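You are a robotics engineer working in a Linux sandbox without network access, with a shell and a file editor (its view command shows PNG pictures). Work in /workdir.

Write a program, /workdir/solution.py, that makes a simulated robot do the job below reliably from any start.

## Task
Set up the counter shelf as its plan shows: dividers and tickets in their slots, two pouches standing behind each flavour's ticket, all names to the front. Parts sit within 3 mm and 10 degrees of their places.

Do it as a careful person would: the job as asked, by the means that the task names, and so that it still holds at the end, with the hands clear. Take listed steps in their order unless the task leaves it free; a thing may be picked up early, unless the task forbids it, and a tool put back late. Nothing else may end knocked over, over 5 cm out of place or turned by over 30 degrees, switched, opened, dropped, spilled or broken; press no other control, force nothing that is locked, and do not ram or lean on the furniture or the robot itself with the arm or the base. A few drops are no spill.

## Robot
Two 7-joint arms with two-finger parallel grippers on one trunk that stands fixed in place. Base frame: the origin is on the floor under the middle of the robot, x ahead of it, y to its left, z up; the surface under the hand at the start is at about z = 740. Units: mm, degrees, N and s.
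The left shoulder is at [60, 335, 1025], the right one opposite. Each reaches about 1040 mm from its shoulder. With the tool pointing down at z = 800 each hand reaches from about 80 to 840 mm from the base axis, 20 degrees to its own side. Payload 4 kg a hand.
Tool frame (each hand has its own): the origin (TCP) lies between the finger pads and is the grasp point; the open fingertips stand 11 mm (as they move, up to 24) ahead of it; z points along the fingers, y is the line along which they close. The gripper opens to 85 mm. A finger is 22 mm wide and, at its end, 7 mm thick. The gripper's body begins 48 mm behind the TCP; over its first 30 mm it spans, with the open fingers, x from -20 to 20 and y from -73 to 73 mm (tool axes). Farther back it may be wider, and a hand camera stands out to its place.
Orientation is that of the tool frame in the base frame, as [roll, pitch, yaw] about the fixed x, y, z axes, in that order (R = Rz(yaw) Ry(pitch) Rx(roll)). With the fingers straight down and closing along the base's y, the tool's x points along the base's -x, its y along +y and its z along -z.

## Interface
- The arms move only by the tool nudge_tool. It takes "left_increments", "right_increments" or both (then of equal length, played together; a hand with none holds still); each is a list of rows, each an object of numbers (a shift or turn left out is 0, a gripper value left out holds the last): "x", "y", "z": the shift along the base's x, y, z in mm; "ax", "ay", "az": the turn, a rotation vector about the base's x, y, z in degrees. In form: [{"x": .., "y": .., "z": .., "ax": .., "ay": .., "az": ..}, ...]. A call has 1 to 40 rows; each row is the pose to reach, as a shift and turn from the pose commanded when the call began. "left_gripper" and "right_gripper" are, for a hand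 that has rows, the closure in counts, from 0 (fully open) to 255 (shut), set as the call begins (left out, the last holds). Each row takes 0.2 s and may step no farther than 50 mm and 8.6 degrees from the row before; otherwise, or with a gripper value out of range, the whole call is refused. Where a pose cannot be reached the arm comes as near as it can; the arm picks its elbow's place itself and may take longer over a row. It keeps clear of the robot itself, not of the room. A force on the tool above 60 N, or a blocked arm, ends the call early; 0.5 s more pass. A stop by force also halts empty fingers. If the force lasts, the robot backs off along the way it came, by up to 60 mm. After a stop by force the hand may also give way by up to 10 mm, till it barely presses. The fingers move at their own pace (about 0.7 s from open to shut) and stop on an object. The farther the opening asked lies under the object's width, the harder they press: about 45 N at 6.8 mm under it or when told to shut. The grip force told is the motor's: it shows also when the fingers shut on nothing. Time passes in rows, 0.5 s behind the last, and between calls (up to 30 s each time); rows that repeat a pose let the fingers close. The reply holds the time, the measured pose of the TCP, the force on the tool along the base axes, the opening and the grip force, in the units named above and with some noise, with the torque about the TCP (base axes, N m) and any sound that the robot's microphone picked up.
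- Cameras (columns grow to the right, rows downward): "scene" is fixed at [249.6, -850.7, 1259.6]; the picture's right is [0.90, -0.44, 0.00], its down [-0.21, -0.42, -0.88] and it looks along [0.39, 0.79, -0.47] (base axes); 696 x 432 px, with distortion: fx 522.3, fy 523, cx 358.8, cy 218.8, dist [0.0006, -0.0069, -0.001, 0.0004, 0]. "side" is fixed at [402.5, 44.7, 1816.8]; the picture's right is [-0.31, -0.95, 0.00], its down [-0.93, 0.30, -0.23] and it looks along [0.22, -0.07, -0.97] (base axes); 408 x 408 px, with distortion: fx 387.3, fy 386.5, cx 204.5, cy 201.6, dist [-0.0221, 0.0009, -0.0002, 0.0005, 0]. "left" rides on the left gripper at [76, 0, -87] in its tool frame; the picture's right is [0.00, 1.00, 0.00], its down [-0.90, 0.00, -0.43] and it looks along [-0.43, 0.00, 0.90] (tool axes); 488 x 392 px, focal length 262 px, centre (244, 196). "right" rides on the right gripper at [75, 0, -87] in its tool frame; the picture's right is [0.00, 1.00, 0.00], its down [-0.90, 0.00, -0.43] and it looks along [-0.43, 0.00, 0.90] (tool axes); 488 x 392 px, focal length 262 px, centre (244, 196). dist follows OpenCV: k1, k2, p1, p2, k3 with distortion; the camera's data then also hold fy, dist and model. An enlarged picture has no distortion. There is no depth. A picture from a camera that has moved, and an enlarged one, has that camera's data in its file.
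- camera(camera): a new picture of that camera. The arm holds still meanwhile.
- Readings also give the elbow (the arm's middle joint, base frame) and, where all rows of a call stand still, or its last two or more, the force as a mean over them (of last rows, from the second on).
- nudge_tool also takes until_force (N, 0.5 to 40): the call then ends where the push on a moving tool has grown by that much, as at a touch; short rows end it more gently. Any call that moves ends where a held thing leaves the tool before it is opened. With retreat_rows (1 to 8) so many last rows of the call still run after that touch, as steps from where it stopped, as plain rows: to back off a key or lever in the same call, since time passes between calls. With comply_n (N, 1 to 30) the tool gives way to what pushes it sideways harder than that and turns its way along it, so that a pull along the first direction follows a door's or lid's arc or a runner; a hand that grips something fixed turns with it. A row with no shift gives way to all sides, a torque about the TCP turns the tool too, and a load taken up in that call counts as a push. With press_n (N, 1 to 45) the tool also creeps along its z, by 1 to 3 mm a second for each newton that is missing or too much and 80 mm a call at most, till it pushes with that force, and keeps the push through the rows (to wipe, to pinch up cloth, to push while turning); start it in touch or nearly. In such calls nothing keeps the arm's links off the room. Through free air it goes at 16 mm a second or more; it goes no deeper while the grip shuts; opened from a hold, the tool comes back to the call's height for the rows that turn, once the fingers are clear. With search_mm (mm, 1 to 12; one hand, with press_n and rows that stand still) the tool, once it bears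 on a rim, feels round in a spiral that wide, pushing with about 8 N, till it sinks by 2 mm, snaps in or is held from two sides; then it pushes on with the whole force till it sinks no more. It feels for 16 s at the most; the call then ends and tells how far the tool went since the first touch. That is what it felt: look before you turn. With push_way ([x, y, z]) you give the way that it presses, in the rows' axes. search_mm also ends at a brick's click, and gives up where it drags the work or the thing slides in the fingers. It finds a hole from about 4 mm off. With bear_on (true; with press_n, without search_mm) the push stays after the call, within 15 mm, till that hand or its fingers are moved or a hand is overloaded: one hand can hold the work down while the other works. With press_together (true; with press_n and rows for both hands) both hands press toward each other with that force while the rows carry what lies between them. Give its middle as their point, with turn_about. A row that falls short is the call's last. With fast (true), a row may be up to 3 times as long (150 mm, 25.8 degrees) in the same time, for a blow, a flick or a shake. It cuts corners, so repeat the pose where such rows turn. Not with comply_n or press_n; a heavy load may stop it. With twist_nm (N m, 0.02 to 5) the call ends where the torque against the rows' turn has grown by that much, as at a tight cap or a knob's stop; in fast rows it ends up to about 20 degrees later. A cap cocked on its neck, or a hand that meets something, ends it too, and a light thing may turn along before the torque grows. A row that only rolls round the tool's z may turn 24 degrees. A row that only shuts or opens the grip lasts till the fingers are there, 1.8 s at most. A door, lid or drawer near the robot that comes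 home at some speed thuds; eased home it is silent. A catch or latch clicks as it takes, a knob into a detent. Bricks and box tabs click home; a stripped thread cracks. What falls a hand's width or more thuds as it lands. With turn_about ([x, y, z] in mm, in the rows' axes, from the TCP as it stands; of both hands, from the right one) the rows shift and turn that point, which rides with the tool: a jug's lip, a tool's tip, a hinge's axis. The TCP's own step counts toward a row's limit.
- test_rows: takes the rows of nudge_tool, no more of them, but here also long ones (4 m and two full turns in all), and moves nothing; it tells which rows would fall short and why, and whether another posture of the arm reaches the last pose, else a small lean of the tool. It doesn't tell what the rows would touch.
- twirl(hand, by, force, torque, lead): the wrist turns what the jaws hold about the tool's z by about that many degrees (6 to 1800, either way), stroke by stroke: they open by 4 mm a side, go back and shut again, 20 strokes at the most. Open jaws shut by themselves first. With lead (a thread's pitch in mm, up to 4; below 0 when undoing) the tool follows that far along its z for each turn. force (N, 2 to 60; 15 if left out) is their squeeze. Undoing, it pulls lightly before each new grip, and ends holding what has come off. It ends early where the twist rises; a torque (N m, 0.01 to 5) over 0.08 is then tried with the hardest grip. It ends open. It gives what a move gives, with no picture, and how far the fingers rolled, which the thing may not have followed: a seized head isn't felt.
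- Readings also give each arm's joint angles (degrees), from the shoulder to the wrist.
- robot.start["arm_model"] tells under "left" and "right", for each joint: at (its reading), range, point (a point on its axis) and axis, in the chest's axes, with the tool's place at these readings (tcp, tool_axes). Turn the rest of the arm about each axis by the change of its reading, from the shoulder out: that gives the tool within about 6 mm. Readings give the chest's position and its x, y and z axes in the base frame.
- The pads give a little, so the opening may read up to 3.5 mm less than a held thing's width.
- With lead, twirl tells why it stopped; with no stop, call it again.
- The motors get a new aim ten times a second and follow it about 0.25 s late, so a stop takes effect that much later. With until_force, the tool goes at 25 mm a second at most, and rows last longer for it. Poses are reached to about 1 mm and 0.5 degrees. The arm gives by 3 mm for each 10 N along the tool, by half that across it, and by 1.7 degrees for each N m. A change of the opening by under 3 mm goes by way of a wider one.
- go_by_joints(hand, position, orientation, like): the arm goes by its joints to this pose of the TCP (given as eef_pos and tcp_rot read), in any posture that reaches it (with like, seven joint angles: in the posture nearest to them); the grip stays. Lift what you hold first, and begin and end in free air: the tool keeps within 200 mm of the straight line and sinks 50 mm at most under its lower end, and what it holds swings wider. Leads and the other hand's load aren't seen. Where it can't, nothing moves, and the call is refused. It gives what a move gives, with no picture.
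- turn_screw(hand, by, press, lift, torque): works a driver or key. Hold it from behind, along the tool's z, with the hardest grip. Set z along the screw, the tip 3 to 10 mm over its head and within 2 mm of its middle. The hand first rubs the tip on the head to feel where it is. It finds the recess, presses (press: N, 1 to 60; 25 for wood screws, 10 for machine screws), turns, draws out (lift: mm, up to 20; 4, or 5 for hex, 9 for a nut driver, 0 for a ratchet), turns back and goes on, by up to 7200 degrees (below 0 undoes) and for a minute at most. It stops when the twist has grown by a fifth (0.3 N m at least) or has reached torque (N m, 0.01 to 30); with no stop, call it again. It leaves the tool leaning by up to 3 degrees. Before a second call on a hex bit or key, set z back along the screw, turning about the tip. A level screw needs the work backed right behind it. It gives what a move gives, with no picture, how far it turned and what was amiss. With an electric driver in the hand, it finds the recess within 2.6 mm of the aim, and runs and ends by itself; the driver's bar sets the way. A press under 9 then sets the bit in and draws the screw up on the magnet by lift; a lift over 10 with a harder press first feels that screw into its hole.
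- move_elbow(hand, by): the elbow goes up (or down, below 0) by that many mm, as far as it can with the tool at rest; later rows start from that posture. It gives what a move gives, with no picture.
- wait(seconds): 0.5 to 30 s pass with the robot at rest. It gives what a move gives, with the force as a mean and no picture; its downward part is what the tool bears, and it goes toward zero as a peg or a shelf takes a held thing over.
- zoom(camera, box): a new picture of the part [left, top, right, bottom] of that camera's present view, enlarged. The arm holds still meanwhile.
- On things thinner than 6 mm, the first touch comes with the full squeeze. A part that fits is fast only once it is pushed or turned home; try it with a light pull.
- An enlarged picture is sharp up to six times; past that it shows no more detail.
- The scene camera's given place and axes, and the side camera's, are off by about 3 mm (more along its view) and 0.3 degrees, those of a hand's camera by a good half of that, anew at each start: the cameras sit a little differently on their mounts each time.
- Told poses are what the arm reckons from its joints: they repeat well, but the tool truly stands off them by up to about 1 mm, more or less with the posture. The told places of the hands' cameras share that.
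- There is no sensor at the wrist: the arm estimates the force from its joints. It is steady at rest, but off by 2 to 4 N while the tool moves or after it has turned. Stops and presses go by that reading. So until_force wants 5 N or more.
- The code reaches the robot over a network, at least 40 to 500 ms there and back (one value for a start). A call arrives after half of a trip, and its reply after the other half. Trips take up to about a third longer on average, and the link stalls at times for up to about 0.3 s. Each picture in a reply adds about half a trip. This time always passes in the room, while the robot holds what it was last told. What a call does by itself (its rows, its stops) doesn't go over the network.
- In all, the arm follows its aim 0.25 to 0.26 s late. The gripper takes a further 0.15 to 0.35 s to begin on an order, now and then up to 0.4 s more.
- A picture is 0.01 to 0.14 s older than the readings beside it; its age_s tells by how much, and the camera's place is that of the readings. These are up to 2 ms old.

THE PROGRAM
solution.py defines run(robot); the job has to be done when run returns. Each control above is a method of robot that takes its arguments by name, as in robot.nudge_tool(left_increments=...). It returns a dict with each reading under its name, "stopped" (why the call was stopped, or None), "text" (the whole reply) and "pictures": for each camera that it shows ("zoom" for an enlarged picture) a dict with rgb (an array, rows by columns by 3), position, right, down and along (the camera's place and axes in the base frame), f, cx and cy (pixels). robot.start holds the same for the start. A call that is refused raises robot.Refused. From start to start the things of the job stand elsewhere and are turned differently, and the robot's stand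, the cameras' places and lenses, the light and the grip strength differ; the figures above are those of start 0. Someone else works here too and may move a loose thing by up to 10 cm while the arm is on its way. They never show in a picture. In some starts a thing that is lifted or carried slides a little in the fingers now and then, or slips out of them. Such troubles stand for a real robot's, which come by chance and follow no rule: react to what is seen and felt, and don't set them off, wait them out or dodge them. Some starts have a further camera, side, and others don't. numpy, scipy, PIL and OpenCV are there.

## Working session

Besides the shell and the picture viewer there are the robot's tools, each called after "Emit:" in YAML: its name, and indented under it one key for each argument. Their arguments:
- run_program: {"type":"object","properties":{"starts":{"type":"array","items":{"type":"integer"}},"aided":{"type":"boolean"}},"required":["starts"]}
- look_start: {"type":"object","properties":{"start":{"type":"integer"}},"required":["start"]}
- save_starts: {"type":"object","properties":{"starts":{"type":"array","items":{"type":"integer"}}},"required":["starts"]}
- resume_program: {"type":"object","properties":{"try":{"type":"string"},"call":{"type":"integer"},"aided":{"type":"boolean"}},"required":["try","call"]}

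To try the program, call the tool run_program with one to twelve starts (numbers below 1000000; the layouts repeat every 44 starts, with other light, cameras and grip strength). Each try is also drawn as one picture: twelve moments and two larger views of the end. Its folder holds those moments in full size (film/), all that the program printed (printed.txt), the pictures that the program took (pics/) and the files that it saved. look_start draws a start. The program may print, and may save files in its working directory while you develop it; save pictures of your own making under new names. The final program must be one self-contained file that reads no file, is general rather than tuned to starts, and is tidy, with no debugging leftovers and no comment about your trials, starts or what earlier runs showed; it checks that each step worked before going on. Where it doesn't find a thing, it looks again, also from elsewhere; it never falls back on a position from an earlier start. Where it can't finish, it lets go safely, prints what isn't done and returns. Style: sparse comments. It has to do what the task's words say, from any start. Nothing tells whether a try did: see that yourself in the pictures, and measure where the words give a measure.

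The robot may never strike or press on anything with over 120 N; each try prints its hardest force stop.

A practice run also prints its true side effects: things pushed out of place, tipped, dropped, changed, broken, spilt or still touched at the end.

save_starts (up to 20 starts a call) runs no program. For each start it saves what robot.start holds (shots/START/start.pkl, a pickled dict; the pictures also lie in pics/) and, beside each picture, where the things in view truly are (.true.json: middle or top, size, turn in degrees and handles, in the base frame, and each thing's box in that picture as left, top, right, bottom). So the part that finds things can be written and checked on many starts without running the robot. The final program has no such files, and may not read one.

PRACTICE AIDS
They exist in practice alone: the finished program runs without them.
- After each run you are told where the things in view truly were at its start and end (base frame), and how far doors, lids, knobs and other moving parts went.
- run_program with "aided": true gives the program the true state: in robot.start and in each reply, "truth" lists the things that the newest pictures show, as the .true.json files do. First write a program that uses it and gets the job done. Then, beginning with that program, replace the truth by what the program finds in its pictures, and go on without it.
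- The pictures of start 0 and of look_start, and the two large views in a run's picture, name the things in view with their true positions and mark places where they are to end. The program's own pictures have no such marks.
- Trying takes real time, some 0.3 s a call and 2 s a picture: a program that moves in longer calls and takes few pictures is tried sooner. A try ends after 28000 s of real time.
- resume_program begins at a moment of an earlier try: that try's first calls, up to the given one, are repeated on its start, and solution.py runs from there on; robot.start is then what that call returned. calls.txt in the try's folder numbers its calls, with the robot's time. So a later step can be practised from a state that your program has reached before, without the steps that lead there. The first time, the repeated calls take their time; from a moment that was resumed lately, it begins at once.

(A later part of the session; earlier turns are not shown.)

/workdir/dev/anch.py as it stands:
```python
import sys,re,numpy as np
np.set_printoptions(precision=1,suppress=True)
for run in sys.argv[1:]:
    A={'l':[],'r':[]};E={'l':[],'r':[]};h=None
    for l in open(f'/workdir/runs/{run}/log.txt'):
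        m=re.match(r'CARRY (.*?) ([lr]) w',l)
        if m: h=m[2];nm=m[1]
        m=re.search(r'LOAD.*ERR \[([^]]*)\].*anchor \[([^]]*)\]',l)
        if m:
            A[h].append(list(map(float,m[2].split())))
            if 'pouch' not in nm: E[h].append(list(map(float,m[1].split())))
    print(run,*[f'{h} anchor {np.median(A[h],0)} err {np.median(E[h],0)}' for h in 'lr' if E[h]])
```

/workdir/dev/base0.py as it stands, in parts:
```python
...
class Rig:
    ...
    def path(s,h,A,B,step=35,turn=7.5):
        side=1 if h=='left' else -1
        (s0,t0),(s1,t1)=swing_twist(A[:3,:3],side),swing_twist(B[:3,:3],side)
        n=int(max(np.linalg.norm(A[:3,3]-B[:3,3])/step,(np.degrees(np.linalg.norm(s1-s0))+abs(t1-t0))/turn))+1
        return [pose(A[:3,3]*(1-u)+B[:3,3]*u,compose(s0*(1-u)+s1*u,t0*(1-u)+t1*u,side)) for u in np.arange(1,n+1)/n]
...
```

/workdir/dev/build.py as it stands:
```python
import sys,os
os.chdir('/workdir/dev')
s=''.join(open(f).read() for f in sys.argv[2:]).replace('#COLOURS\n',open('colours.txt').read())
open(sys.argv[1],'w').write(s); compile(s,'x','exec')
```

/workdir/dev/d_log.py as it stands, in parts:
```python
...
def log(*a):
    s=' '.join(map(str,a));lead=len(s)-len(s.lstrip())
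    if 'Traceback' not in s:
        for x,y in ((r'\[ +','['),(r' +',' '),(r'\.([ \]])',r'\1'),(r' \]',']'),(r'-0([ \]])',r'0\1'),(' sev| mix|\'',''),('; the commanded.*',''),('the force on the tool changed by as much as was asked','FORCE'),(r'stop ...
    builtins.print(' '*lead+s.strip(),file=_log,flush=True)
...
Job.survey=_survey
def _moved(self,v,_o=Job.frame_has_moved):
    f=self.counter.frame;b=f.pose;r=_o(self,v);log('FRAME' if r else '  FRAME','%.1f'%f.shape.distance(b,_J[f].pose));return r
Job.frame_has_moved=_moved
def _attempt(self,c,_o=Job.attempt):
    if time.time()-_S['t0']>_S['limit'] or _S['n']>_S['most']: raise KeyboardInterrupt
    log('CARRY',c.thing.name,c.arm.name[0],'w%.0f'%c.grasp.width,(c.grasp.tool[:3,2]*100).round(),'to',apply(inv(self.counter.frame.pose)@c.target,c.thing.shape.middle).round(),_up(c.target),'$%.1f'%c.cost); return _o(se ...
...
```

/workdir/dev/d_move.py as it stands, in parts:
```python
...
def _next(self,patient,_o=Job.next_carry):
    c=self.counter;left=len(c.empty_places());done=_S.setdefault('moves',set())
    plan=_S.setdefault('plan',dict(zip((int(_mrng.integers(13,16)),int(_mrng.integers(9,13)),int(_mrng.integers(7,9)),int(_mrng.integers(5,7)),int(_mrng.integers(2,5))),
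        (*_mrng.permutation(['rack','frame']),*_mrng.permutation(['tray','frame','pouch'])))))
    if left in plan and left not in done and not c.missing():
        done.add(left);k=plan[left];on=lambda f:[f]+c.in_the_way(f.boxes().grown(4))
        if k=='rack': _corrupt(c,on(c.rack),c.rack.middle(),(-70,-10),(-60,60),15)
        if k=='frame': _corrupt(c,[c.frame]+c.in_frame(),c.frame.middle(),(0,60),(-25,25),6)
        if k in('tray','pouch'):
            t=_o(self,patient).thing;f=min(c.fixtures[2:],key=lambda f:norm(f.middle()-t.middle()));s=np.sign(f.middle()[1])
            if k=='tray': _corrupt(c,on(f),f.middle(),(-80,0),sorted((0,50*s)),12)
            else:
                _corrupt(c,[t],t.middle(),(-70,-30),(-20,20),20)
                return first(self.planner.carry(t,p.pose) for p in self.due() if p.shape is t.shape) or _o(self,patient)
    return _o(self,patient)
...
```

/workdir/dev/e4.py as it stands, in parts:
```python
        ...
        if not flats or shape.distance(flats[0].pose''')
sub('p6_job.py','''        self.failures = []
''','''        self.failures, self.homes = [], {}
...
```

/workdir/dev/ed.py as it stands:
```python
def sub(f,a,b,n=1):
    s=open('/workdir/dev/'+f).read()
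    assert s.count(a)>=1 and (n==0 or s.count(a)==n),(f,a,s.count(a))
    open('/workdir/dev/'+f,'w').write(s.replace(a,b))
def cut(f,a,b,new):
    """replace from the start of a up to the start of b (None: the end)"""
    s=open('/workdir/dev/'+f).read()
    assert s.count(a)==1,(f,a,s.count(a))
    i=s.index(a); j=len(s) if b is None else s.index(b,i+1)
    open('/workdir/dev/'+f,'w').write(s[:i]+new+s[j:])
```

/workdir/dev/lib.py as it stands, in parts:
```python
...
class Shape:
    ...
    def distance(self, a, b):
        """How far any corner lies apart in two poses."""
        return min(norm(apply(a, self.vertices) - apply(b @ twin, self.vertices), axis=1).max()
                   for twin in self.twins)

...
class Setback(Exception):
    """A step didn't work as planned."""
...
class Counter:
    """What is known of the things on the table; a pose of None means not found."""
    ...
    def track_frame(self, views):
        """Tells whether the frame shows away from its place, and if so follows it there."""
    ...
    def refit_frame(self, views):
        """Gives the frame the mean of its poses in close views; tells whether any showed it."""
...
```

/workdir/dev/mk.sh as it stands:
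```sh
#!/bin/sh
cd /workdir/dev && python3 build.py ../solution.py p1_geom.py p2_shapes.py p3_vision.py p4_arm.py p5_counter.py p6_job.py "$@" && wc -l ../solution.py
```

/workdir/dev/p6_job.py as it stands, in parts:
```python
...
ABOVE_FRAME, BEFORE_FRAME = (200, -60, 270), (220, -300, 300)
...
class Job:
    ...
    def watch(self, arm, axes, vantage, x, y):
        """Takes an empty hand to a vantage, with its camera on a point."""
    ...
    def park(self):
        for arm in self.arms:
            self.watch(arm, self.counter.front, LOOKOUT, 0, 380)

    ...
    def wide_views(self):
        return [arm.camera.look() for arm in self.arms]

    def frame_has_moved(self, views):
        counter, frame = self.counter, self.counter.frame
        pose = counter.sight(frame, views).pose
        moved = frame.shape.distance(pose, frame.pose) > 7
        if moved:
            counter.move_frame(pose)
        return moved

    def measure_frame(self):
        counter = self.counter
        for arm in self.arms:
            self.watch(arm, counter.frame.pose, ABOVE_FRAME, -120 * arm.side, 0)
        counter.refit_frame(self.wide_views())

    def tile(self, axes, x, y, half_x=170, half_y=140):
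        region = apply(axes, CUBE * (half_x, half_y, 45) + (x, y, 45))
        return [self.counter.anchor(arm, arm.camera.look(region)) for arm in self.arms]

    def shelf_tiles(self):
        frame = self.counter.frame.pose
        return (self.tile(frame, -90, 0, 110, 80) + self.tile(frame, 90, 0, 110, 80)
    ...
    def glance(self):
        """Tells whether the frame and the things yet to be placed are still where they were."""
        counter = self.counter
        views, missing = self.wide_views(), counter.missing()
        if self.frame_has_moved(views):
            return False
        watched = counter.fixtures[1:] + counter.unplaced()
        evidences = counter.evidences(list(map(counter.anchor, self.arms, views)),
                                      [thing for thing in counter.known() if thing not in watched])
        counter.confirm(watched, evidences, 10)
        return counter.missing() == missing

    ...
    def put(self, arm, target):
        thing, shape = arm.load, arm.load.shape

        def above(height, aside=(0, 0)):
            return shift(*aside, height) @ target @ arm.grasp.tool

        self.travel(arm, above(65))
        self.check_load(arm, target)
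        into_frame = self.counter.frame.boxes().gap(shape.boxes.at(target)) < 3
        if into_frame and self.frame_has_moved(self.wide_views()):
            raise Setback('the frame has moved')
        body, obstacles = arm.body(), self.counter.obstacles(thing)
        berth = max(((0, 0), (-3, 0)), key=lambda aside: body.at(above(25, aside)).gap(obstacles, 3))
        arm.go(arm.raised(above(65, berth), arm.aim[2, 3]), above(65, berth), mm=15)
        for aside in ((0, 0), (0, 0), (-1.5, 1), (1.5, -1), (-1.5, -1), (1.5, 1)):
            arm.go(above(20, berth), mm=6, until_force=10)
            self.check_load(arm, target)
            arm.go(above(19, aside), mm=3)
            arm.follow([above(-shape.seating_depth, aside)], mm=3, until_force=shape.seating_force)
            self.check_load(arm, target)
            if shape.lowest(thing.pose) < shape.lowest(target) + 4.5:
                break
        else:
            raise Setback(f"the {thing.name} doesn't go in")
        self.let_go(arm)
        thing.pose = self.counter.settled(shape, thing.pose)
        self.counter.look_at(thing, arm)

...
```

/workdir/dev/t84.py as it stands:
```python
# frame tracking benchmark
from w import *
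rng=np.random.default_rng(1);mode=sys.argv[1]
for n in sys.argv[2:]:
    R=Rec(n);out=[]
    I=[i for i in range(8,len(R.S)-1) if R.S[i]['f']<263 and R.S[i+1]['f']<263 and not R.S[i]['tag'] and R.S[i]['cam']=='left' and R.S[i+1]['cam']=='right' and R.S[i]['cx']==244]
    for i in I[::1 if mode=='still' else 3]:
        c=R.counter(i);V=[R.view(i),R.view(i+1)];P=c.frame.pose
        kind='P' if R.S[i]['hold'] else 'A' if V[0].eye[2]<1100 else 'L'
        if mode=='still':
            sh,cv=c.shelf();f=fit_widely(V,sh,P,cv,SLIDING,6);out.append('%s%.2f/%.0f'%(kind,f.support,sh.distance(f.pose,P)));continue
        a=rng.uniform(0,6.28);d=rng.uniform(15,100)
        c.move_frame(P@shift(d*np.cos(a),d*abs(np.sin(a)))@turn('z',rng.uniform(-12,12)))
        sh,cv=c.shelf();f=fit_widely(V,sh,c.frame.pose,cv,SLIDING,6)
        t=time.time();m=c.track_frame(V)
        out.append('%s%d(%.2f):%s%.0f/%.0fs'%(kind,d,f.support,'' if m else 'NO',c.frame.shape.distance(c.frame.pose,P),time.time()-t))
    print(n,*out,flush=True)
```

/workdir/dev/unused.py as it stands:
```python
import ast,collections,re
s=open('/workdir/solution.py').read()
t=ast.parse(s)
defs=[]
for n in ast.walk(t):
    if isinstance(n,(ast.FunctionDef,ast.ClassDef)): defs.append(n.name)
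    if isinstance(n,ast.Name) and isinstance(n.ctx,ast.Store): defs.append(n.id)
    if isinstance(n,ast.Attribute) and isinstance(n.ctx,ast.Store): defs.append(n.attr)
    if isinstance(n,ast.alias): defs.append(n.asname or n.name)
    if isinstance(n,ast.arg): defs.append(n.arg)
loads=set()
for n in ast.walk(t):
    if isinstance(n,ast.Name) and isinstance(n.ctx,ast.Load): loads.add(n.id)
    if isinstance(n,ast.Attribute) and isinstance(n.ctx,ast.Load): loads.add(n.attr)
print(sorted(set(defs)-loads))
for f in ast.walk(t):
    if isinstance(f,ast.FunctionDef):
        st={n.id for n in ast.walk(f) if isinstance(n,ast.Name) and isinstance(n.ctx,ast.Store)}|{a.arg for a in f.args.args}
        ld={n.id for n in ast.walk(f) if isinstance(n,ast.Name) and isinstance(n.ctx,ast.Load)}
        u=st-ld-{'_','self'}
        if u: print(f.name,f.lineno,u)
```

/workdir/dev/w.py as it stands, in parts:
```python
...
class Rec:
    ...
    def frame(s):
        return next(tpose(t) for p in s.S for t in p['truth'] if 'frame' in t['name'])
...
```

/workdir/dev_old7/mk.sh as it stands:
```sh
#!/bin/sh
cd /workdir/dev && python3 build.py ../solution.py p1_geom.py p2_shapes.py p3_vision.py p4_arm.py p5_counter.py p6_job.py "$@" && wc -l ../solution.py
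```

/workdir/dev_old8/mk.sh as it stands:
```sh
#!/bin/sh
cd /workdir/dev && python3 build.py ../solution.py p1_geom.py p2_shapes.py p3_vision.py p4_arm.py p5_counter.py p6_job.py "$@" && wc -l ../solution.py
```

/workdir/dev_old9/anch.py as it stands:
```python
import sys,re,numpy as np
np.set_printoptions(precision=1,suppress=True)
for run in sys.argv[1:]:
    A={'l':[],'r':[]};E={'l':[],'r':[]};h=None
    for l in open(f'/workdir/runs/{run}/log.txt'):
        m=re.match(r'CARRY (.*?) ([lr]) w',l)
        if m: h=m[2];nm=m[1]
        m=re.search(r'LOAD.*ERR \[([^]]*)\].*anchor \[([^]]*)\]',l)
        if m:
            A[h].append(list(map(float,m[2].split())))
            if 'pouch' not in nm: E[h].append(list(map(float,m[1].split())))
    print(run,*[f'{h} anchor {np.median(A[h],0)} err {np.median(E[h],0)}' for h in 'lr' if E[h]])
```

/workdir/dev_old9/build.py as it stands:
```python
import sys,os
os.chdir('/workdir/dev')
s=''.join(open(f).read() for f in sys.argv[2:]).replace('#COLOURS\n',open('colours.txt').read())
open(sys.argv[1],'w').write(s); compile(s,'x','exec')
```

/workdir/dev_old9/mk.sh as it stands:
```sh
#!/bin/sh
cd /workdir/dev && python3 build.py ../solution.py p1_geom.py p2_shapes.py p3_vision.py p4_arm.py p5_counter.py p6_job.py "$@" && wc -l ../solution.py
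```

```bash
cd /workdir/dev && cat > e1.py <<'E'
from ed import *
cut('p6_job.py',"    def frame_has_moved(","    def tile(",'''    def measure_frame(self):
        counter = self.counter
        for _ in range(3):
            for arm in self.arms:
                self.watch(arm, counter.frame.pose, ABOVE_FRAME, -120 * arm.side, 0)
            if counter.refit_frame(self.wide_views()):
                return
            self.park()
            counter.track_frame(self.wide_views())
        raise Setback("the frame can't be made out")

''')
sub('p6_job.py',"if self.frame_has_moved(views):","if counter.track_frame(views):")
sub('p6_job.py',"self.frame_has_moved(self.wide_views())","self.counter.track_frame(self.wide_views())")
cut('d_log.py',"def _moved(","def _attempt(",'''def _moved(self,v,_o=Counter.track_frame):
    f=self.frame;b=f.pose;t=time.process_time();r=_o(self,v);log('FRAME' if r else '  FRAME',v[0].index,'%.1f %.0fs'%(f.shape.distance(b,f.pose),time.process_time()-t));return r
Counter.track_frame=_moved
''')
E
python3 e1.py; sed -i "s/        if mode=='still':/        if os.environ.get('K',kind)!=kind or c.frame.shape.distance(P,R.frame())>7: continue\n        if mode=='still':/; s/^from w import \*/from w import *\nimport os/" t84.py
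K=P timeout 500 python3 t84.py still 021_start44 021_start45 021_start47 021_start49 021_start53 & (sleep 5; K=P timeout 500 python3 t84.py moved 021_start44 021_start45 021_start47 021_start49 021_start53); wait; K=A python3 t84.py still $(cd ../runs; ls -d 019_* 020_* 021_*)
```

```text
021_start44 P0.58/0 P0.65/0 P0.59/0 P0.62/0 P0.58/0 P0.66/0 P0.65/1 P0.65/0 P0.59/0 P0.58/0 P0.59/0 P0.55/1 P0.57/2 P0.59/0 P0.58/0 P0.58/0
021_start45 P0.56/0 P0.58/0 P0.57/0 P0.63/1 P0.61/0 P0.57/0 P0.57/0 P0.57/0 P0.61/0 P0.56/0 P0.62/0 P0.60/0 P0.61/0 P0.57/0 P0.53/1
021_start47 P0.59/0 P0.60/0 P0.60/0 P0.58/0 P0.64/0 P0.62/0 P0.61/1 P0.60/0 P0.64/0 P0.60/0 P0.58/0 P0.59/0 P0.60/0 P0.58/1 P0.56/1
021_start44 P95(0.23):0/7s P41(0.16):0/7s P49(0.17):0/12s P79(0.22):NO81/10s
021_start49 P0.64/0 P0.62/0 P0.61/1 P0.65/1 P0.68/0 P0.61/0 P0.62/0 P0.57/0 P0.62/0 P0.57/1 P0.65/0 P0.58/1 P0.66/1 P0.59/0 P0.60/0 P0.54/1
021_start53 P0.57/0 P0.59/0 P0.62/1 P0.60/0 P0.65/0 P0.65/1 P0.60/1 P0.59/1 P0.60/0 P0.61/0 P0.59/0 P0.58/0 P0.57/0 P0.58/0 P0.60/1 P0.61/0 P0.58/0 P0.58/0
021_start45 P82(0.10):0/6s P26(0.34):1/7s P37(0.21):0/7s P56(0.14):0/8s P76(0.19):0/6s P28(0.21):0/6s P24(0.33):0/7s
021_start47 P67(0.11):0/6s P59(0.20):0/6s P69(0.17):0/7s P37(0.14):0/9s
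021_start49 P58(0.23):0/6s P84(0.11):0/8s P31(0.21):0/7s P21(0.24):1/9s P89(0.20):1/6s P15(0.37):14/7s P86(0.18):0/7s P69(0.18):2/5s
021_start53 P27(0.35):0/8s P50(0.13):0/6s P72(0.22):1/7s P90(0.10):1/7s P80(0.15):0/11s P20(0.24):0/11s P46(0.11):0/8s P30(0.25):0/7s
019_start10 A0.52/1
019_start18 A0.69/1 A0.66/2 A0.66/1 A0.68/1 A0.68/1 A0.69/1 A0.73/0 A0.64/1 A0.62/1
019_start19 A0.60/2 A0.60/2 A0.59/2 A0.59/2 A0.62/2 A0.62/2 A0.59/2 A0.61/2 A0.57/2
019_start22 A0.68/1 A0.63/1
019_start23 A0.63/3 A0.70/2 A0.64/2 A0.69/2 A0.66/2 A0.66/2 A0.69/2 A0.70/2 A0.70/2 A0.67/3 A0.67/2 A0.70/2 A0.68/2 A0.67/2 A0.68/2 A0.66/2 A0.65/2
019_start24 A0.66/1 A0.68/2 A0.67/2 A0.63/1 A0.60/1 A0.60/2 A0.60/2 A0.60/2 A0.60/2 A0.60/2 A0.60/2 A0.65/2 A0.64/2
019_start25 A0.55/3
019_start26 A0.67/1
020_start24 A0.68/0 A0.64/0 A0.68/1 A0.64/1 A0.63/0
020_start27 A0.70/1 A0.72/1 A0.64/2 A0.64/1
020_start28 A0.68/1
020_start29 A0.64/0
020_start30 A0.62/0
020_start31 A0.61/0 A0.62/0 A0.60/0
020_start51 A0.71/0 A0.73/1 A0.69/0 A0.66/0 A0.63/0
020_start62 A0.57/1
021_start44 A0.68/1 A0.70/1 A0.67/1 A0.67/2 A0.64/2 A0.62/1
021_start45 A0.67/1 A0.67/1 A0.62/1 A0.62/4 A0.63/1 A0.61/1 A0.59/1
021_start46 A0.64/0 A0.64/1 A0.61/1 A0.61/1
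021_start47 A0.68/1 A0.64/1 A0.62/1 A0.59/1 A0.59/1
021_start49 A0.67/1 A0.69/1 A0.69/1 A0.65/1 A0.67/1 A0.66/1 A0.67/1 A0.63/1
021_start53 A0.68/2 A0.69/1 A0.66/1 A0.59/1 A0.65/1 A0.62/1 A0.62/1
```

```bash
cd /workdir/dev && timeout 400 python3 anch.py 020_start24 020_start62 2>&1 | tail -6; cd ../dev_old9 && sed -i 's#/workdir/dev#/workdir/dev_old9#g' v.py build.py && timeout 170 python3 anch.py 020_start24 020_start62 2>&1 | tail -6
```

```text
020_start24 l anchor [ 0.  -0.1  0. ] err [ 0.  -0.2  0. ] r anchor [ 0.  -0.4  0.1] err [ 0.2 -0.2 -0.3]
020_start62 l anchor [-0.5  0.2  0.1] err [0.  0.4 0. ] r anchor [-0.2  0.   0.1] err [ 0.3 -0.1  0.2]
020_start24 l anchor [ 0.  -0.1  0. ] err [ 0.  -0.2  0. ] r anchor [ 0.  -0.4  0.1] err [ 0.2 -0.2 -0.3]
020_start62 l anchor [-0.5  0.2  0.1] err [0.  0.4 0. ] r anchor [-0.2  0.   0.1] err [ 0.3 -0.1  0.2]
```

```bash
cd /workdir/runs && grep -B14 "row 4: FORCE" 021_start44/log.txt | tail -16 | cut -c1-190; echo; grep -B8 "sits wrongly" 021_start45/log.txt | cut -c1-200; echo; grep -v "^  " 021_start49/log.txt | grep -B4 "divider needs another" | tail -5| cut -c1-150; echo;  grep -v "^  " 021_start53/log.txt | grep -B7 -A3 "divider needs another" | cut -c1-150
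```

```text
  PLAN divider True (1.3, right) 0.5s
CARRY divider r w3 [17 0 -98] to [0 9 32] $1.1
    178.2 r n {right_gripper: 194} [433 -361.7 1138.4] q [-34 -1 2 103 -40 77 -18] E 51 -330 F [-3 -2 1] w 20.8 0.1
    182.2 r g [503 -66 920.1] q [34 30 0 92 9 51 -47] E 235 -217 F [-1 -2 2] w 20.8 0.1
    183.7 r n [502.9 -67.4 851.2] q [35 35 1 98 9 40 -49] E 262 -196 F [-3 -1 1] w 20.8 0.1
 AT 44 [0.6 -178 26] ERR [0.6 -26 0] y-90 t0/0 e0.54 c0.23 a0.35 o0.0
    187.1 r n [509.1 -69.4 826.5] q [32 38 -2 99 11 36 -42] E 280 -199 F [-1 -2 2] w 20.8 0.1
    189.4 r n {until_force: 12} [514.6 -69.7 792] q [32 42 -1 99 11 31 -42] E 299 -187 F [-1 0 0] w 20.8 0.0
    191.0 r n {right_gripper: 255} [514.7 -69.6 792.2] q [32 42 -1 99 11 31 -42] E 299 -187 F [-1 1 1] w 2.9 21.2
    192.9 r n {until_force: 15} [515.1 -69.4 817.2] q [32 39 -2 98 11 35 -42] E 288 -196 F [1 0 -2] w 2.9 20.9
    196.1 r n [701.3 -68.7 900.3] q [23 53 -3 50 7 67 -27] E 372 -204 F [1 0 -1] w 2.9 21.2
  LOAD 46 [0.3 8.8 134] ERR [1.3 -26.2 0] y-90 t0/0 change [0.1 0 0.2 0 0 0] anchor [0 -0.2 0.1]
  FRAME 0.2
    205.5 r n [698.6 -69 862.8] q [23 55 -3 54 7 62 -27] E 378 -201 F [0 -1 0] w 2.9 21.1
    207.1 r n {until_force: 10} [698.8 -68.3 854.5] q [23 55 -3 56 7 60 -28] E 378 -201 F [1 0 -1] w 2.9 21.3 row 4: FORCE
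PRINT right hand: row 4: FORCE

    1550.2 r g [372.3 49.3 890] q [20 60 1 80 -55 93 146] E 403 -209 F [-1 -1 2] w 64.1 23.6
  LOAD 358 [-178.7 -286.7 146] up [0 3 100] ERR [0.3 1.3 -2] y-129 t1/2 change [1.6 -0.1 0.1 0 -1.5 -0.3] anchor [0 0 0]
    1552.9 r n [373.9 48.2 860.7] q [20 64 1 78 -56 93 148] E 418 -206 F [0 -2 2] w 64.1 23.6
    1555.7 r n {until_force: 10} [373.6 47.9 815.8] q [20 69 1 76 -55 91 151] E 433 -203 F [-1 1 0] w 64.1 23.0
  LOAD 360 [-177.4 -285.7 72.5] ERR [-0.4 1.3 -1.5] y-129 t1/0 change [0.3 -0.1 0 0 -0.2 0.1] anchor [0 0 0]
    1557.9 r n [374.3 48.7 814.7] q [20 70 0 76 -55 91 151] E 433 -203 F [0 1 1] w 64.1 23.9
    1560.3 r n {until_force: 7} [373.3 48 794.4] q [20 72 1 75 -56 90 153] E 438 -200 F [0 -1 0] w 64.1 23.3
  LOAD 362 [-177.4 -285.9 51.1] ERR [0.6 1.1 -1.9] y-129 t1/0 change [0 0 0 0 -0.2 0.1] anchor [0 0 0]
PRINT the ratlami pouch sits wrongly in the fingers

 AT 74 [-36.1 -151.9 26] ERR [-0.1 0.1 0] y-90 t0/0 e0.98 c0.95 a0.32 o0.0
 AT 84 [-0.3 9 32] ERR [0.7 -1 0] y-90 t0/0 e0.89 c0.18 a0.32 o0.0
CARRY divider r w3 [0 0 -100] to [90 9 32] $0.9
 AT 88 [35.8 -152 26] ERR [-0.2 0 0] y-90 t0/0 e0.97 c0.94 a0.35 o0.0
PRINT the divider needs another grasp

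 FIND 346+24 divider [89.9 9.1 32] ERR [0.9 0.1 0] y-90 t0/0 e0.87 c0.22 a3.00 o0.0
 FIND 346+24 ratlami ticket [-44.7 -55.8 32] ERR [-0.7 0.2 0] y-90 t0/0 e0.92 c0.68 a1.69 o0.0
 FIND 346+24 gathiya ticket [44.8 -55.7 32] ERR [0.8 0.3 0] y-90 t0/0 e0.93 c0.74 a1.72 o0.0
 FIND 346+24 pudina ticket [135.1 -55.9 32] ERR [0.1 0.1 0] y-90 t0/0 e0.76 c0.17 a1.47 o0.0
SURVEY 344-370 t1457 cpu 21 frame moved 0.8 missing []
CARRY divider r w3 [17 0 -98] to [0 9 32] $1.0
 AT 370 [35.9 -172.4 26] ERR [-0.1 -0.4 0] y-90 t0/0 e0.94 c0.92 a0.35 o0.0
PRINT the divider needs another grasp
 CONFIRM 376+12 gathiya pouch [85.3 -285.7 52.3] ERR [1.3 -0.7 0.3] y149 t0/0 e0.78 c0.84 a0.10 o0.1
 CONFIRM 376+12 pudina pouch [375.5 -114.5 13.7] up [0 -99 -14] ERR [1.5 0.5 -1.3] y-82 t97/98 e0.76 c0.51 a0.16 o0.1
 CONFIRM 376+12 gathiya pouch [-267.2 -120.1 16.1] up [0 99 -14] ERR [3.8 -1.1 2.1] y87 t100/98 e0.75 c0.74 a0.23 o0.1
```

```bash
cd /workdir/dev && sed -i "s/c.frame.middle(),(0,60),(-25,25),6)/c.frame.middle(),(25,70),(-45,45),8)/" d_move.py && ./mk.sh d_log.py d_move.py && python3 -c "import sys; sys.path.insert(0,'/workdir'); import os; os.chdir('/workdir/tmp'); import solution" && grep -n "frame_has_moved\|fit_shelf" ../solution.py
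```

```text
2149 ../solution.py
```

Emit:
run_program:
  starts: [46,53,48,52,57,60]
  aided: true

```text
start 46: the program ran to its end; ended at 1952 s after 924 calls; force stops 0; side effects: none; picture: runs/022_start46/film.png
truly, at the start (base frame, mm): counter shelf frame middle [698.0, -20.0, 777.0], turned -90.0 degrees; row divider middle [546.0, 16.0, 766.0], turned -90.0 degrees; row divider middle [546.0, -20.0, 766.0], turned -90.0 degrees; row divider middle [546.0, -56.0, 766.0], turned -90.0 degrees; aloo sev ticket middle [522.0, -135.0, 766.0], turned -90.0 degrees; small aloo sev pouch middle [579.0, 362.0, 755.0], turned -86.0 degrees; small aloo sev pouch middle [676.0, -391.0, 796.0], turned -80.0 degrees; ratlami sev ticket middle [522.0, 95.0, 766.0], turned -90.0 degrees; small ratlami sev pouch middle [555.0, -294.0, 755.0], turned 87.0 degrees; small ratlami sev pouch middle [698.0, 254.0, 797.0], turned -100.0 degrees; gathiya ticket middle [570.0, -135.0, 766.0], turned -90.0 degrees; small gathiya pouch middle [579.0, 251.0, 754.0], turned 87.0 degrees; small gathiya pouch middle [673.0, -289.0, 796.0], turned 84.0 degrees; pudina mix ticket middle [570.0, 95.0, 766.0], turned -90.0 degrees; small pudina mix pouch middle [558.0, -391.0, 755.0], turned -85.0 degrees; small pudina mix pouch middle [697.0, 357.0, 796.0], turned 96.0 degrees
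truly, at the end (base frame, mm): counter shelf frame middle [698.0, -20.0, 777.0], turned -90.0 degrees; row divider middle [708.0, -20.0, 772.0], turned -90.0 degrees; row divider middle [707.0, -110.0, 772.0], turned -90.0 degrees; row divider middle [707.0, 70.0, 772.0], turned -90.0 degrees; aloo sev ticket middle [642.0, 114.0, 772.0], turned -90.0 degrees; small aloo sev pouch middle [678.0, 115.0, 806.0], turned -91.0 degrees; small aloo sev pouch middle [726.0, 115.0, 806.0], turned -89.0 degrees; ratlami sev ticket middle [642.0, 25.0, 772.0], turned -90.0 degrees; small ratlami sev pouch middle [678.0, 25.0, 807.0], turned -89.0 degrees; small ratlami sev pouch middle [726.0, 24.0, 807.0], turned -92.0 degrees; gathiya ticket middle [642.0, -65.0, 772.0], turned -90.0 degrees; small gathiya pouch middle [678.0, -64.0, 806.0], turned -90.0 degrees; small gathiya pouch middle [726.0, -65.0, 806.0], turned -92.0 degrees; pudina mix ticket middle [642.0, -155.0, 772.0], turned -90.0 degrees; small pudina mix pouch middle [677.0, -154.0, 806.0], turned -89.0 degrees; small pudina mix pouch middle [726.0, -155.0, 806.0], turned -90.0 degrees
VERDICT worst 1.4 OK

start 53: the program ran to its end; ended at 1744 s after 954 calls; force stops 0; side effects: none; picture: runs/022_start53/film.png
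truly, at the start (base frame, mm): counter shelf frame middle [648.0, 80.0, 777.0], turned -90.0 degrees; row divider middle [496.0, 116.0, 766.0], turned -90.0 degrees; row divider middle [496.0, 80.0, 766.0], turned -90.0 degrees; row divider middle [496.0, 44.0, 766.0], turned -90.0 degrees; aloo sev ticket middle [472.0, -35.0, 766.0], turned -90.0 degrees; small aloo sev pouch middle [529.0, 462.0, 755.0], turned -86.0 degrees; small aloo sev pouch middle [651.0, -288.0, 796.0], turned -78.0 degrees; ratlami sev ticket middle [472.0, 195.0, 766.0], turned -90.0 degrees; small ratlami sev pouch middle [526.0, -197.0, 755.0], turned 90.0 degrees; small ratlami sev pouch middle [648.0, 354.0, 797.0], turned -100.0 degrees; gathiya ticket middle [520.0, -35.0, 766.0], turned -90.0 degrees; small gathiya pouch middle [529.0, 351.0, 754.0], turned 87.0 degrees; small gathiya pouch middle [643.0, -187.0, 796.0], turned 86.0 degrees; pudina mix ticket middle [520.0, 195.0, 766.0], turned -90.0 degrees; small pudina mix pouch middle [533.0, -294.0, 755.0], turned -82.0 degrees; small pudina mix pouch middle [631.0, 457.0, 796.0], turned 73.0 degrees
truly, at the end (base frame, mm): counter shelf frame middle [648.0, 80.0, 777.0], turned -90.0 degrees; row divider middle [658.0, -9.0, 772.0], turned -90.0 degrees; row divider middle [657.0, 170.0, 772.0], turned -90.0 degrees; row divider middle [657.0, 80.0, 772.0], turned -90.0 degrees; aloo sev ticket middle [592.0, 216.0, 772.0], turned -90.0 degrees; small aloo sev pouch middle [629.0, 216.0, 806.0], turned -91.0 degrees; small aloo sev pouch middle [676.0, 215.0, 806.0], turned -91.0 degrees; ratlami sev ticket middle [592.0, 125.0, 772.0], turned -90.0 degrees; small ratlami sev pouch middle [628.0, 125.0, 807.0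], turned -91.0 degrees; small ratlami sev pouch middle [676.0, 124.0, 807.0], turned -93.0 degrees; gathiya ticket middle [592.0, 36.0, 772.0], turned -90.0 degrees; small gathiya pouch middle [628.0, 36.0, 806.0], turned -89.0 degrees; small gathiya pouch middle [677.0, 36.0, 806.0], turned -90.0 degrees; pudina mix ticket middle [592.0, -54.0, 772.0], turned -90.0 degrees; small pudina mix pouch middle [628.0, -55.0, 806.0], turned -92.0 degrees; small pudina mix pouch middle [675.0, -54.0, 806.0], turned -89.0 degrees
VERDICT worst 1.4 OK

start 48: the program ran to its end; ended at 1803 s after 940 calls; force stops 0; side effects: none; picture: runs/022_start48/film.png
truly, at the start (base frame, mm): counter shelf frame middle [648.0, 30.0, 777.0], turned -90.0 degrees; row divider middle [496.0, 66.0, 766.0], turned -90.0 degrees; row divider middle [496.0, 30.0, 766.0], turned -90.0 degrees; row divider middle [496.0, -6.0, 766.0], turned -90.0 degrees; aloo sev ticket middle [472.0, -85.0, 766.0], turned -90.0 degrees; small aloo sev pouch middle [529.0, 412.0, 755.0], turned -86.0 degrees; small aloo sev pouch middle [649.0, -336.0, 796.0], turned -45.0 degrees; ratlami sev ticket middle [472.0, 145.0, 766.0], turned -90.0 degrees; small ratlami sev pouch middle [534.0, -247.0, 755.0], turned 86.0 degrees; small ratlami sev pouch middle [648.0, 304.0, 797.0], turned -100.0 degrees; gathiya ticket middle [520.0, -85.0, 766.0], turned -90.0 degrees; small gathiya pouch middle [529.0, 301.0, 754.0], turned 87.0 degrees; small gathiya pouch middle [651.0, -245.0, 796.0], turned 83.0 degrees; pudina mix ticket middle [520.0, 145.0, 766.0], turned -90.0 degrees; small pudina mix pouch middle [534.0, -344.0, 755.0], turned -86.0 degrees; small pudina mix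 pouch middle [647.0, 407.0, 796.0], turned 96.0 degrees
truly, at the end (base frame, mm): counter shelf frame middle [648.0, 30.0, 777.0], turned -90.0 degrees; row divider middle [658.0, -60.0, 772.0], turned -90.0 degrees; row divider middle [657.0, 30.0, 772.0], turned -90.0 degrees; row divider middle [658.0, 120.0, 772.0], turned -90.0 degrees; aloo sev ticket middle [592.0, 164.0, 772.0], turned -90.0 degrees; small aloo sev pouch middle [629.0, 166.0, 806.0], turned -90.0 degrees; small aloo sev pouch middle [676.0, 166.0, 806.0], turned -91.0 degrees; ratlami sev ticket middle [592.0, 75.0, 772.0], turned -90.0 degrees; small ratlami sev pouch middle [628.0, 74.0, 807.0], turned -91.0 degrees; small ratlami sev pouch middle [676.0, 75.0, 807.0], turned -92.0 degrees; gathiya ticket middle [592.0, -15.0, 772.0], turned -90.0 degrees; small gathiya pouch middle [629.0, -13.0, 806.0], turned -90.0 degrees; small gathiya pouch middle [676.0, -15.0, 806.0], turned -92.0 degrees; pudina mix ticket middle [592.0, -104.0, 772.0], turned -90.0 degrees; small pudina mix pouch middle [628.0, -104.0, 806.0], turned -91.0 degrees; small pudina mix pouch middle [675.0, -104.0, 806.0], turned -90.0 degrees
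VERDICT worst 2.2 OK

start 52: the program ran to its end; ended at 1761 s after 950 calls; force stops 0; side effects: none; picture: runs/022_start52/film.png
truly, at the start (base frame, mm): counter shelf frame middle [748.0, -120.0, 777.0], turned -90.0 degrees; row divider middle [596.0, -84.0, 766.0], turned -90.0 degrees; row divider middle [596.0, -120.0, 766.0], turned -90.0 degrees; row divider middle [596.0, -156.0, 766.0], turned -90.0 degrees; aloo sev ticket middle [572.0, -235.0, 766.0], turned -90.0 degrees; small aloo sev pouch middle [629.0, 262.0, 755.0], turned -86.0 degrees; small aloo sev pouch middle [728.0, -508.0, 796.0], turned -83.0 degrees; ratlami sev ticket middle [572.0, -5.0, 766.0], turned -90.0 degrees; small ratlami sev pouch middle [611.0, -407.0, 755.0], turned 85.0 degrees; small ratlami sev pouch middle [748.0, 154.0, 797.0], turned -100.0 degrees; gathiya ticket middle [620.0, -235.0, 766.0], turned -90.0 degrees; small gathiya pouch middle [629.0, 151.0, 754.0], turned 87.0 degrees; small gathiya pouch middle [729.0, -407.0, 796.0], turned 81.0 degrees; pudina mix ticket middle [620.0, -5.0, 766.0], turned -90.0 degrees; small pudina mix pouch middle [610.0, -504.0, 755.0], turned -87.0 degrees; small pudina mix pouch middle [762.0, 228.0, 796.0], turned 162.0 degrees
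truly, at the end (base frame, mm): counter shelf frame middle [748.0, -120.0, 777.0], turned -90.0 degrees; row divider middle [758.0, -120.0, 772.0], turned -90.0 degrees; row divider middle [757.0, -30.0, 772.0], turned -90.0 degrees; row divider middle [758.0, -210.0, 772.0], turned -90.0 degrees; aloo sev ticket middle [692.0, 14.0, 772.0], turned -90.0 degrees; small aloo sev pouch middle [728.0, 15.0, 806.0], turned -91.0 degrees; small aloo sev pouch middle [776.0, 16.0, 806.0], turned -89.0 degrees; ratlami sev ticket middle [692.0, -74.0, 772.0], turned -90.0 degrees; small ratlami sev pouch middle [727.0, -76.0, 807.0], turned -93.0 degrees; small ratlami sev pouch middle [776.0, -76.0, 807.0], turned -90.0 degrees; gathiya ticket middle [692.0, -165.0, 772.0], turned -90.0 degrees; small gathiya pouch middle [729.0, -165.0, 806.0], turned -91.0 degrees; small gathiya pouch middle [776.0, -164.0, 806.0], turned -89.0 degrees; pudina mix ticket middle [693.0, -255.0, 772.0], turned -90.0 degrees; small pudina mix pouch middle [728.0, -254.0, 806.0], turned -90.0 degrees; small pudina mix pouch middle [776.0, -254.0, 806.0], turned -87.0 degrees
VERDICT worst 1.6 OK

start 57: the program ran to its end; ended at 2084 s after 1146 calls; force stops 0; side effects: none; picture: runs/022_start57/film.png
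truly, at the start (base frame, mm): counter shelf frame middle [648.0, 30.0, 777.0], turned -90.0 degrees; row divider middle [496.0, 66.0, 766.0], turned -90.0 degrees; row divider middle [496.0, 30.0, 766.0], turned -90.0 degrees; row divider middle [496.0, -6.0, 766.0], turned -90.0 degrees; aloo sev ticket middle [472.0, -85.0, 766.0], turned -90.0 degrees; small aloo sev pouch middle [529.0, 411.0, 755.0], turned -86.0 degrees; small aloo sev pouch middle [627.0, -356.0, 796.0], turned -81.0 degrees; ratlami sev ticket middle [472.0, 145.0, 766.0], turned -90.0 degrees; small ratlami sev pouch middle [507.0, -259.0, 755.0], turned 87.0 degrees; small ratlami sev pouch middle [648.0, 304.0, 797.0], turned -100.0 degrees; gathiya ticket middle [520.0, -85.0, 766.0], turned -90.0 degrees; small gathiya pouch middle [529.0, 301.0, 754.0], turned 87.0 degrees; small gathiya pouch middle [625.0, -254.0, 796.0], turned 83.0 degrees; pudina mix ticket middle [520.0, 145.0, 766.0], turned -90.0 degrees; small pudina mix pouch middle [509.0, -356.0, 755.0], turned -85.0 degrees; small pudina mix pouch middle [648.0, 406.0, 796.0], turned 96.0 degrees
truly, at the end (base frame, mm): counter shelf frame middle [648.0, 30.0, 777.0], turned -90.0 degrees; row divider middle [658.0, 120.0, 772.0], turned -90.0 degrees; row divider middle [658.0, 30.0, 772.0], turned -90.0 degrees; row divider middle [657.0, -59.0, 772.0], turned -90.0 degrees; aloo sev ticket middle [592.0, 165.0, 772.0], turned -90.0 degrees; small aloo sev pouch middle [628.0, 165.0, 806.0], turned -91.0 degrees; small aloo sev pouch middle [677.0, 166.0, 806.0], turned -89.0 degrees; ratlami sev ticket middle [592.0, 76.0, 772.0], turned -90.0 degrees; small ratlami sev pouch middle [627.0, 75.0, 807.0],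 turned -92.0 degrees; small ratlami sev pouch middle [677.0, 75.0, 807.0], turned -90.0 degrees; gathiya ticket middle [593.0, -15.0, 772.0], turned -90.0 degrees; small gathiya pouch middle [628.0, -15.0, 806.0], turned -95.0 degrees; small gathiya pouch middle [675.0, -15.0, 806.0], turned -93.0 degrees; pudina mix ticket middle [592.0, -104.0, 772.0], turned -90.0 degrees; small pudina mix pouch middle [628.0, -105.0, 806.0], turned -93.0 degrees; small pudina mix pouch middle [676.0, -104.0, 806.0], turned -90.0 degrees
VERDICT worst 1.4 OK

start 60: the program ran to its end; ended at 1744 s after 956 calls; force stops 0; side effects: none; picture: runs/022_start60/film.png
truly, at the start (base frame, mm): counter shelf frame middle [748.0, -70.0, 777.0], turned -90.0 degrees; row divider middle [596.0, -34.0, 766.0], turned -90.0 degrees; row divider middle [596.0, -70.0, 766.0], turned -90.0 degrees; row divider middle [596.0, -106.0, 766.0], turned -90.0 degrees; aloo sev ticket middle [572.0, -185.0, 766.0], turned -90.0 degrees; small aloo sev pouch middle [629.0, 311.0, 755.0], turned -86.0 degrees; small aloo sev pouch middle [749.0, -445.0, 796.0], turned -86.0 degrees; ratlami sev ticket middle [572.0, 45.0, 766.0], turned -90.0 degrees; small ratlami sev pouch middle [638.0, -337.0, 755.0], turned 81.0 degrees; small ratlami sev pouch middle [748.0, 204.0, 797.0], turned -100.0 degrees; gathiya ticket middle [620.0, -185.0, 766.0], turned -90.0 degrees; small gathiya pouch middle [629.0, 201.0, 754.0], turned 87.0 degrees; small gathiya pouch middle [756.0, -344.0, 796.0], turned 78.0 degrees; pudina mix ticket middle [620.0, 45.0, 766.0], turned -90.0 degrees; small pudina mix pouch middle [631.0, -434.0, 755.0], turned -91.0 degrees; small pudina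 mix pouch middle [748.0, 306.0, 796.0], turned 96.0 degrees
truly, at the end (base frame, mm): counter shelf frame middle [748.0, -70.0, 777.0], turned -90.0 degrees; row divider middle [758.0, -70.0, 772.0], turned -90.0 degrees; row divider middle [758.0, -160.0, 772.0], turned -90.0 degrees; row divider middle [758.0, 20.0, 772.0], turned -90.0 degrees; aloo sev ticket middle [693.0, 65.0, 772.0], turned -90.0 degrees; small aloo sev pouch middle [728.0, 64.0, 806.0], turned -90.0 degrees; small aloo sev pouch middle [776.0, 66.0, 806.0], turned -91.0 degrees; ratlami sev ticket middle [692.0, -24.0, 772.0], turned -90.0 degrees; small ratlami sev pouch middle [729.0, -27.0, 807.0], turned -91.0 degrees; small ratlami sev pouch middle [776.0, -26.0, 807.0], turned -90.0 degrees; gathiya ticket middle [692.0, -114.0, 772.0], turned -90.0 degrees; small gathiya pouch middle [728.0, -115.0, 806.0], turned -91.0 degrees; small gathiya pouch middle [776.0, -115.0, 806.0], turned -90.0 degrees; pudina mix ticket middle [692.0, -205.0, 772.0], turned -90.0 degrees; small pudina mix pouch middle [728.0, -205.0, 806.0], turned -88.0 degrees; small pudina mix pouch middle [776.0, -205.0, 806.0], turned -89.0 degrees
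VERDICT worst 2.4 OK
```

```bash
cd /workdir/dev && ./mk.sh && cp ../solution.py /workdir/tmp/final_a.py && python3 unused.py && awk 'length > 115' ../solution.py | wc -l && grep -n "#" ../solution.py | cut -c1-130; grep -n "print(\|open(\|truth\|pickle\|import " ../solution.py; cd ../runs; for r in 46 53 48 52 57 60; do echo == $r $(grep "^PRINT\|^FRAME\|Traceback" 022_start$r/log.txt | cut -c1-60 | tr '\n' ';'); done
```

```text
1984 ../solution.py
['_', '__add__']
ink 284 {'normal', 'point'}
oriented 287 {'views', 'cover'}
ink 338 {'normal', 'point'}
ink 418 {'normal', 'point'}
0
20:# ---------------------------------------------------------------- geometry
152:# ---------------------------------------------------------------- models of the things
162:# Mean and spread of log brightness, redness and yellowness, in pictures balanced on the table.
184:# The share of each lighting and its change of tint; shade takes on the colour of the ground.
569:# ---------------------------------------------------------------- vision
863:        # A rough pose on the thing has to beat one that is out of sight.
880:# ---------------------------------------------------------------- arms
1042:            # The aim follows the readings only in part, as the joints stick by a little.
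1122:# ---------------------------------------------------------------- the counter
1480:# ---------------------------------------------------------------- planning
1666:# ---------------------------------------------------------------- the job
1668:# Vantages: how far to the hand's own side, how far back and how high; of the table, then of the frame.
6:import copy
7:import functools
8:import itertools
9:from collections import namedtuple
10:from contextlib import suppress
12:import cv2
13:import numpy as np
14:from numpy.linalg import inv, norm
15:from scipy.optimize import linear_sum_assignment
16:from scipy.spatial.distance import cdist
17:from scipy.spatial.transform import Rotation
1922:            print(setback)
1972:            print(f'stopped: {error!r}')
1977:            print('not done: the whole shelf')
1980:                print(f'not done: {place.name}')
== 46 PRINT the divider needs another grasp;FRAME 148 68.6 6s;PRINT the frame has moved;PRINT the aloo pouch needs another grasp;PRINT the gathiya pouch needs another grasp;FRAME 378 76.1 7s;
== 53 PRINT the divider isnt where it was;FRAME 148 66.0 9s;PRINT the frame has moved;FRAME 198 45.2 9s;PRINT the gathiya pouch needs another grasp;PRINT the aloo pouch needs another grasp;
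== 48 FRAME 48 57.8 7s;PRINT the frame has moved;PRINT the aloo ticket needs another grasp;PRINT the ratlami pouch isnt where it was;PRINT the pudina pouch needs another grasp;FRAME 338 65.3 10s;
== 52 FRAME 34 79.2 6s;PRINT the frame has moved;PRINT the ratlami ticket needs another grasp;PRINT the ratlami pouch isnt where it was;PRINT the pudina pouch needs another grasp;FRAME 394 82.7 7s;
== 57 PRINT the divider needs another grasp;PRINT the divider needs another grasp;FRAME 152 43.9 9s;PRINT the frame has moved;FRAME 236 63.2 10s;PRINT the frame has moved;PRINT the pudina pouch needs another grasp;PRINT the aloo pouch has slipped out;PRINT the ratlami pouch needs another grasp;PRINT the ratlami pouch has slipped out;
== 60 FRAME 62 91.4 8s;PRINT the frame has moved;PRINT the gathiya ticket needs another grasp;PRINT the aloo pouch needs another grasp;FRAME 256 81.4 10s;PRINT the aloo pouch needs another grasp;
```

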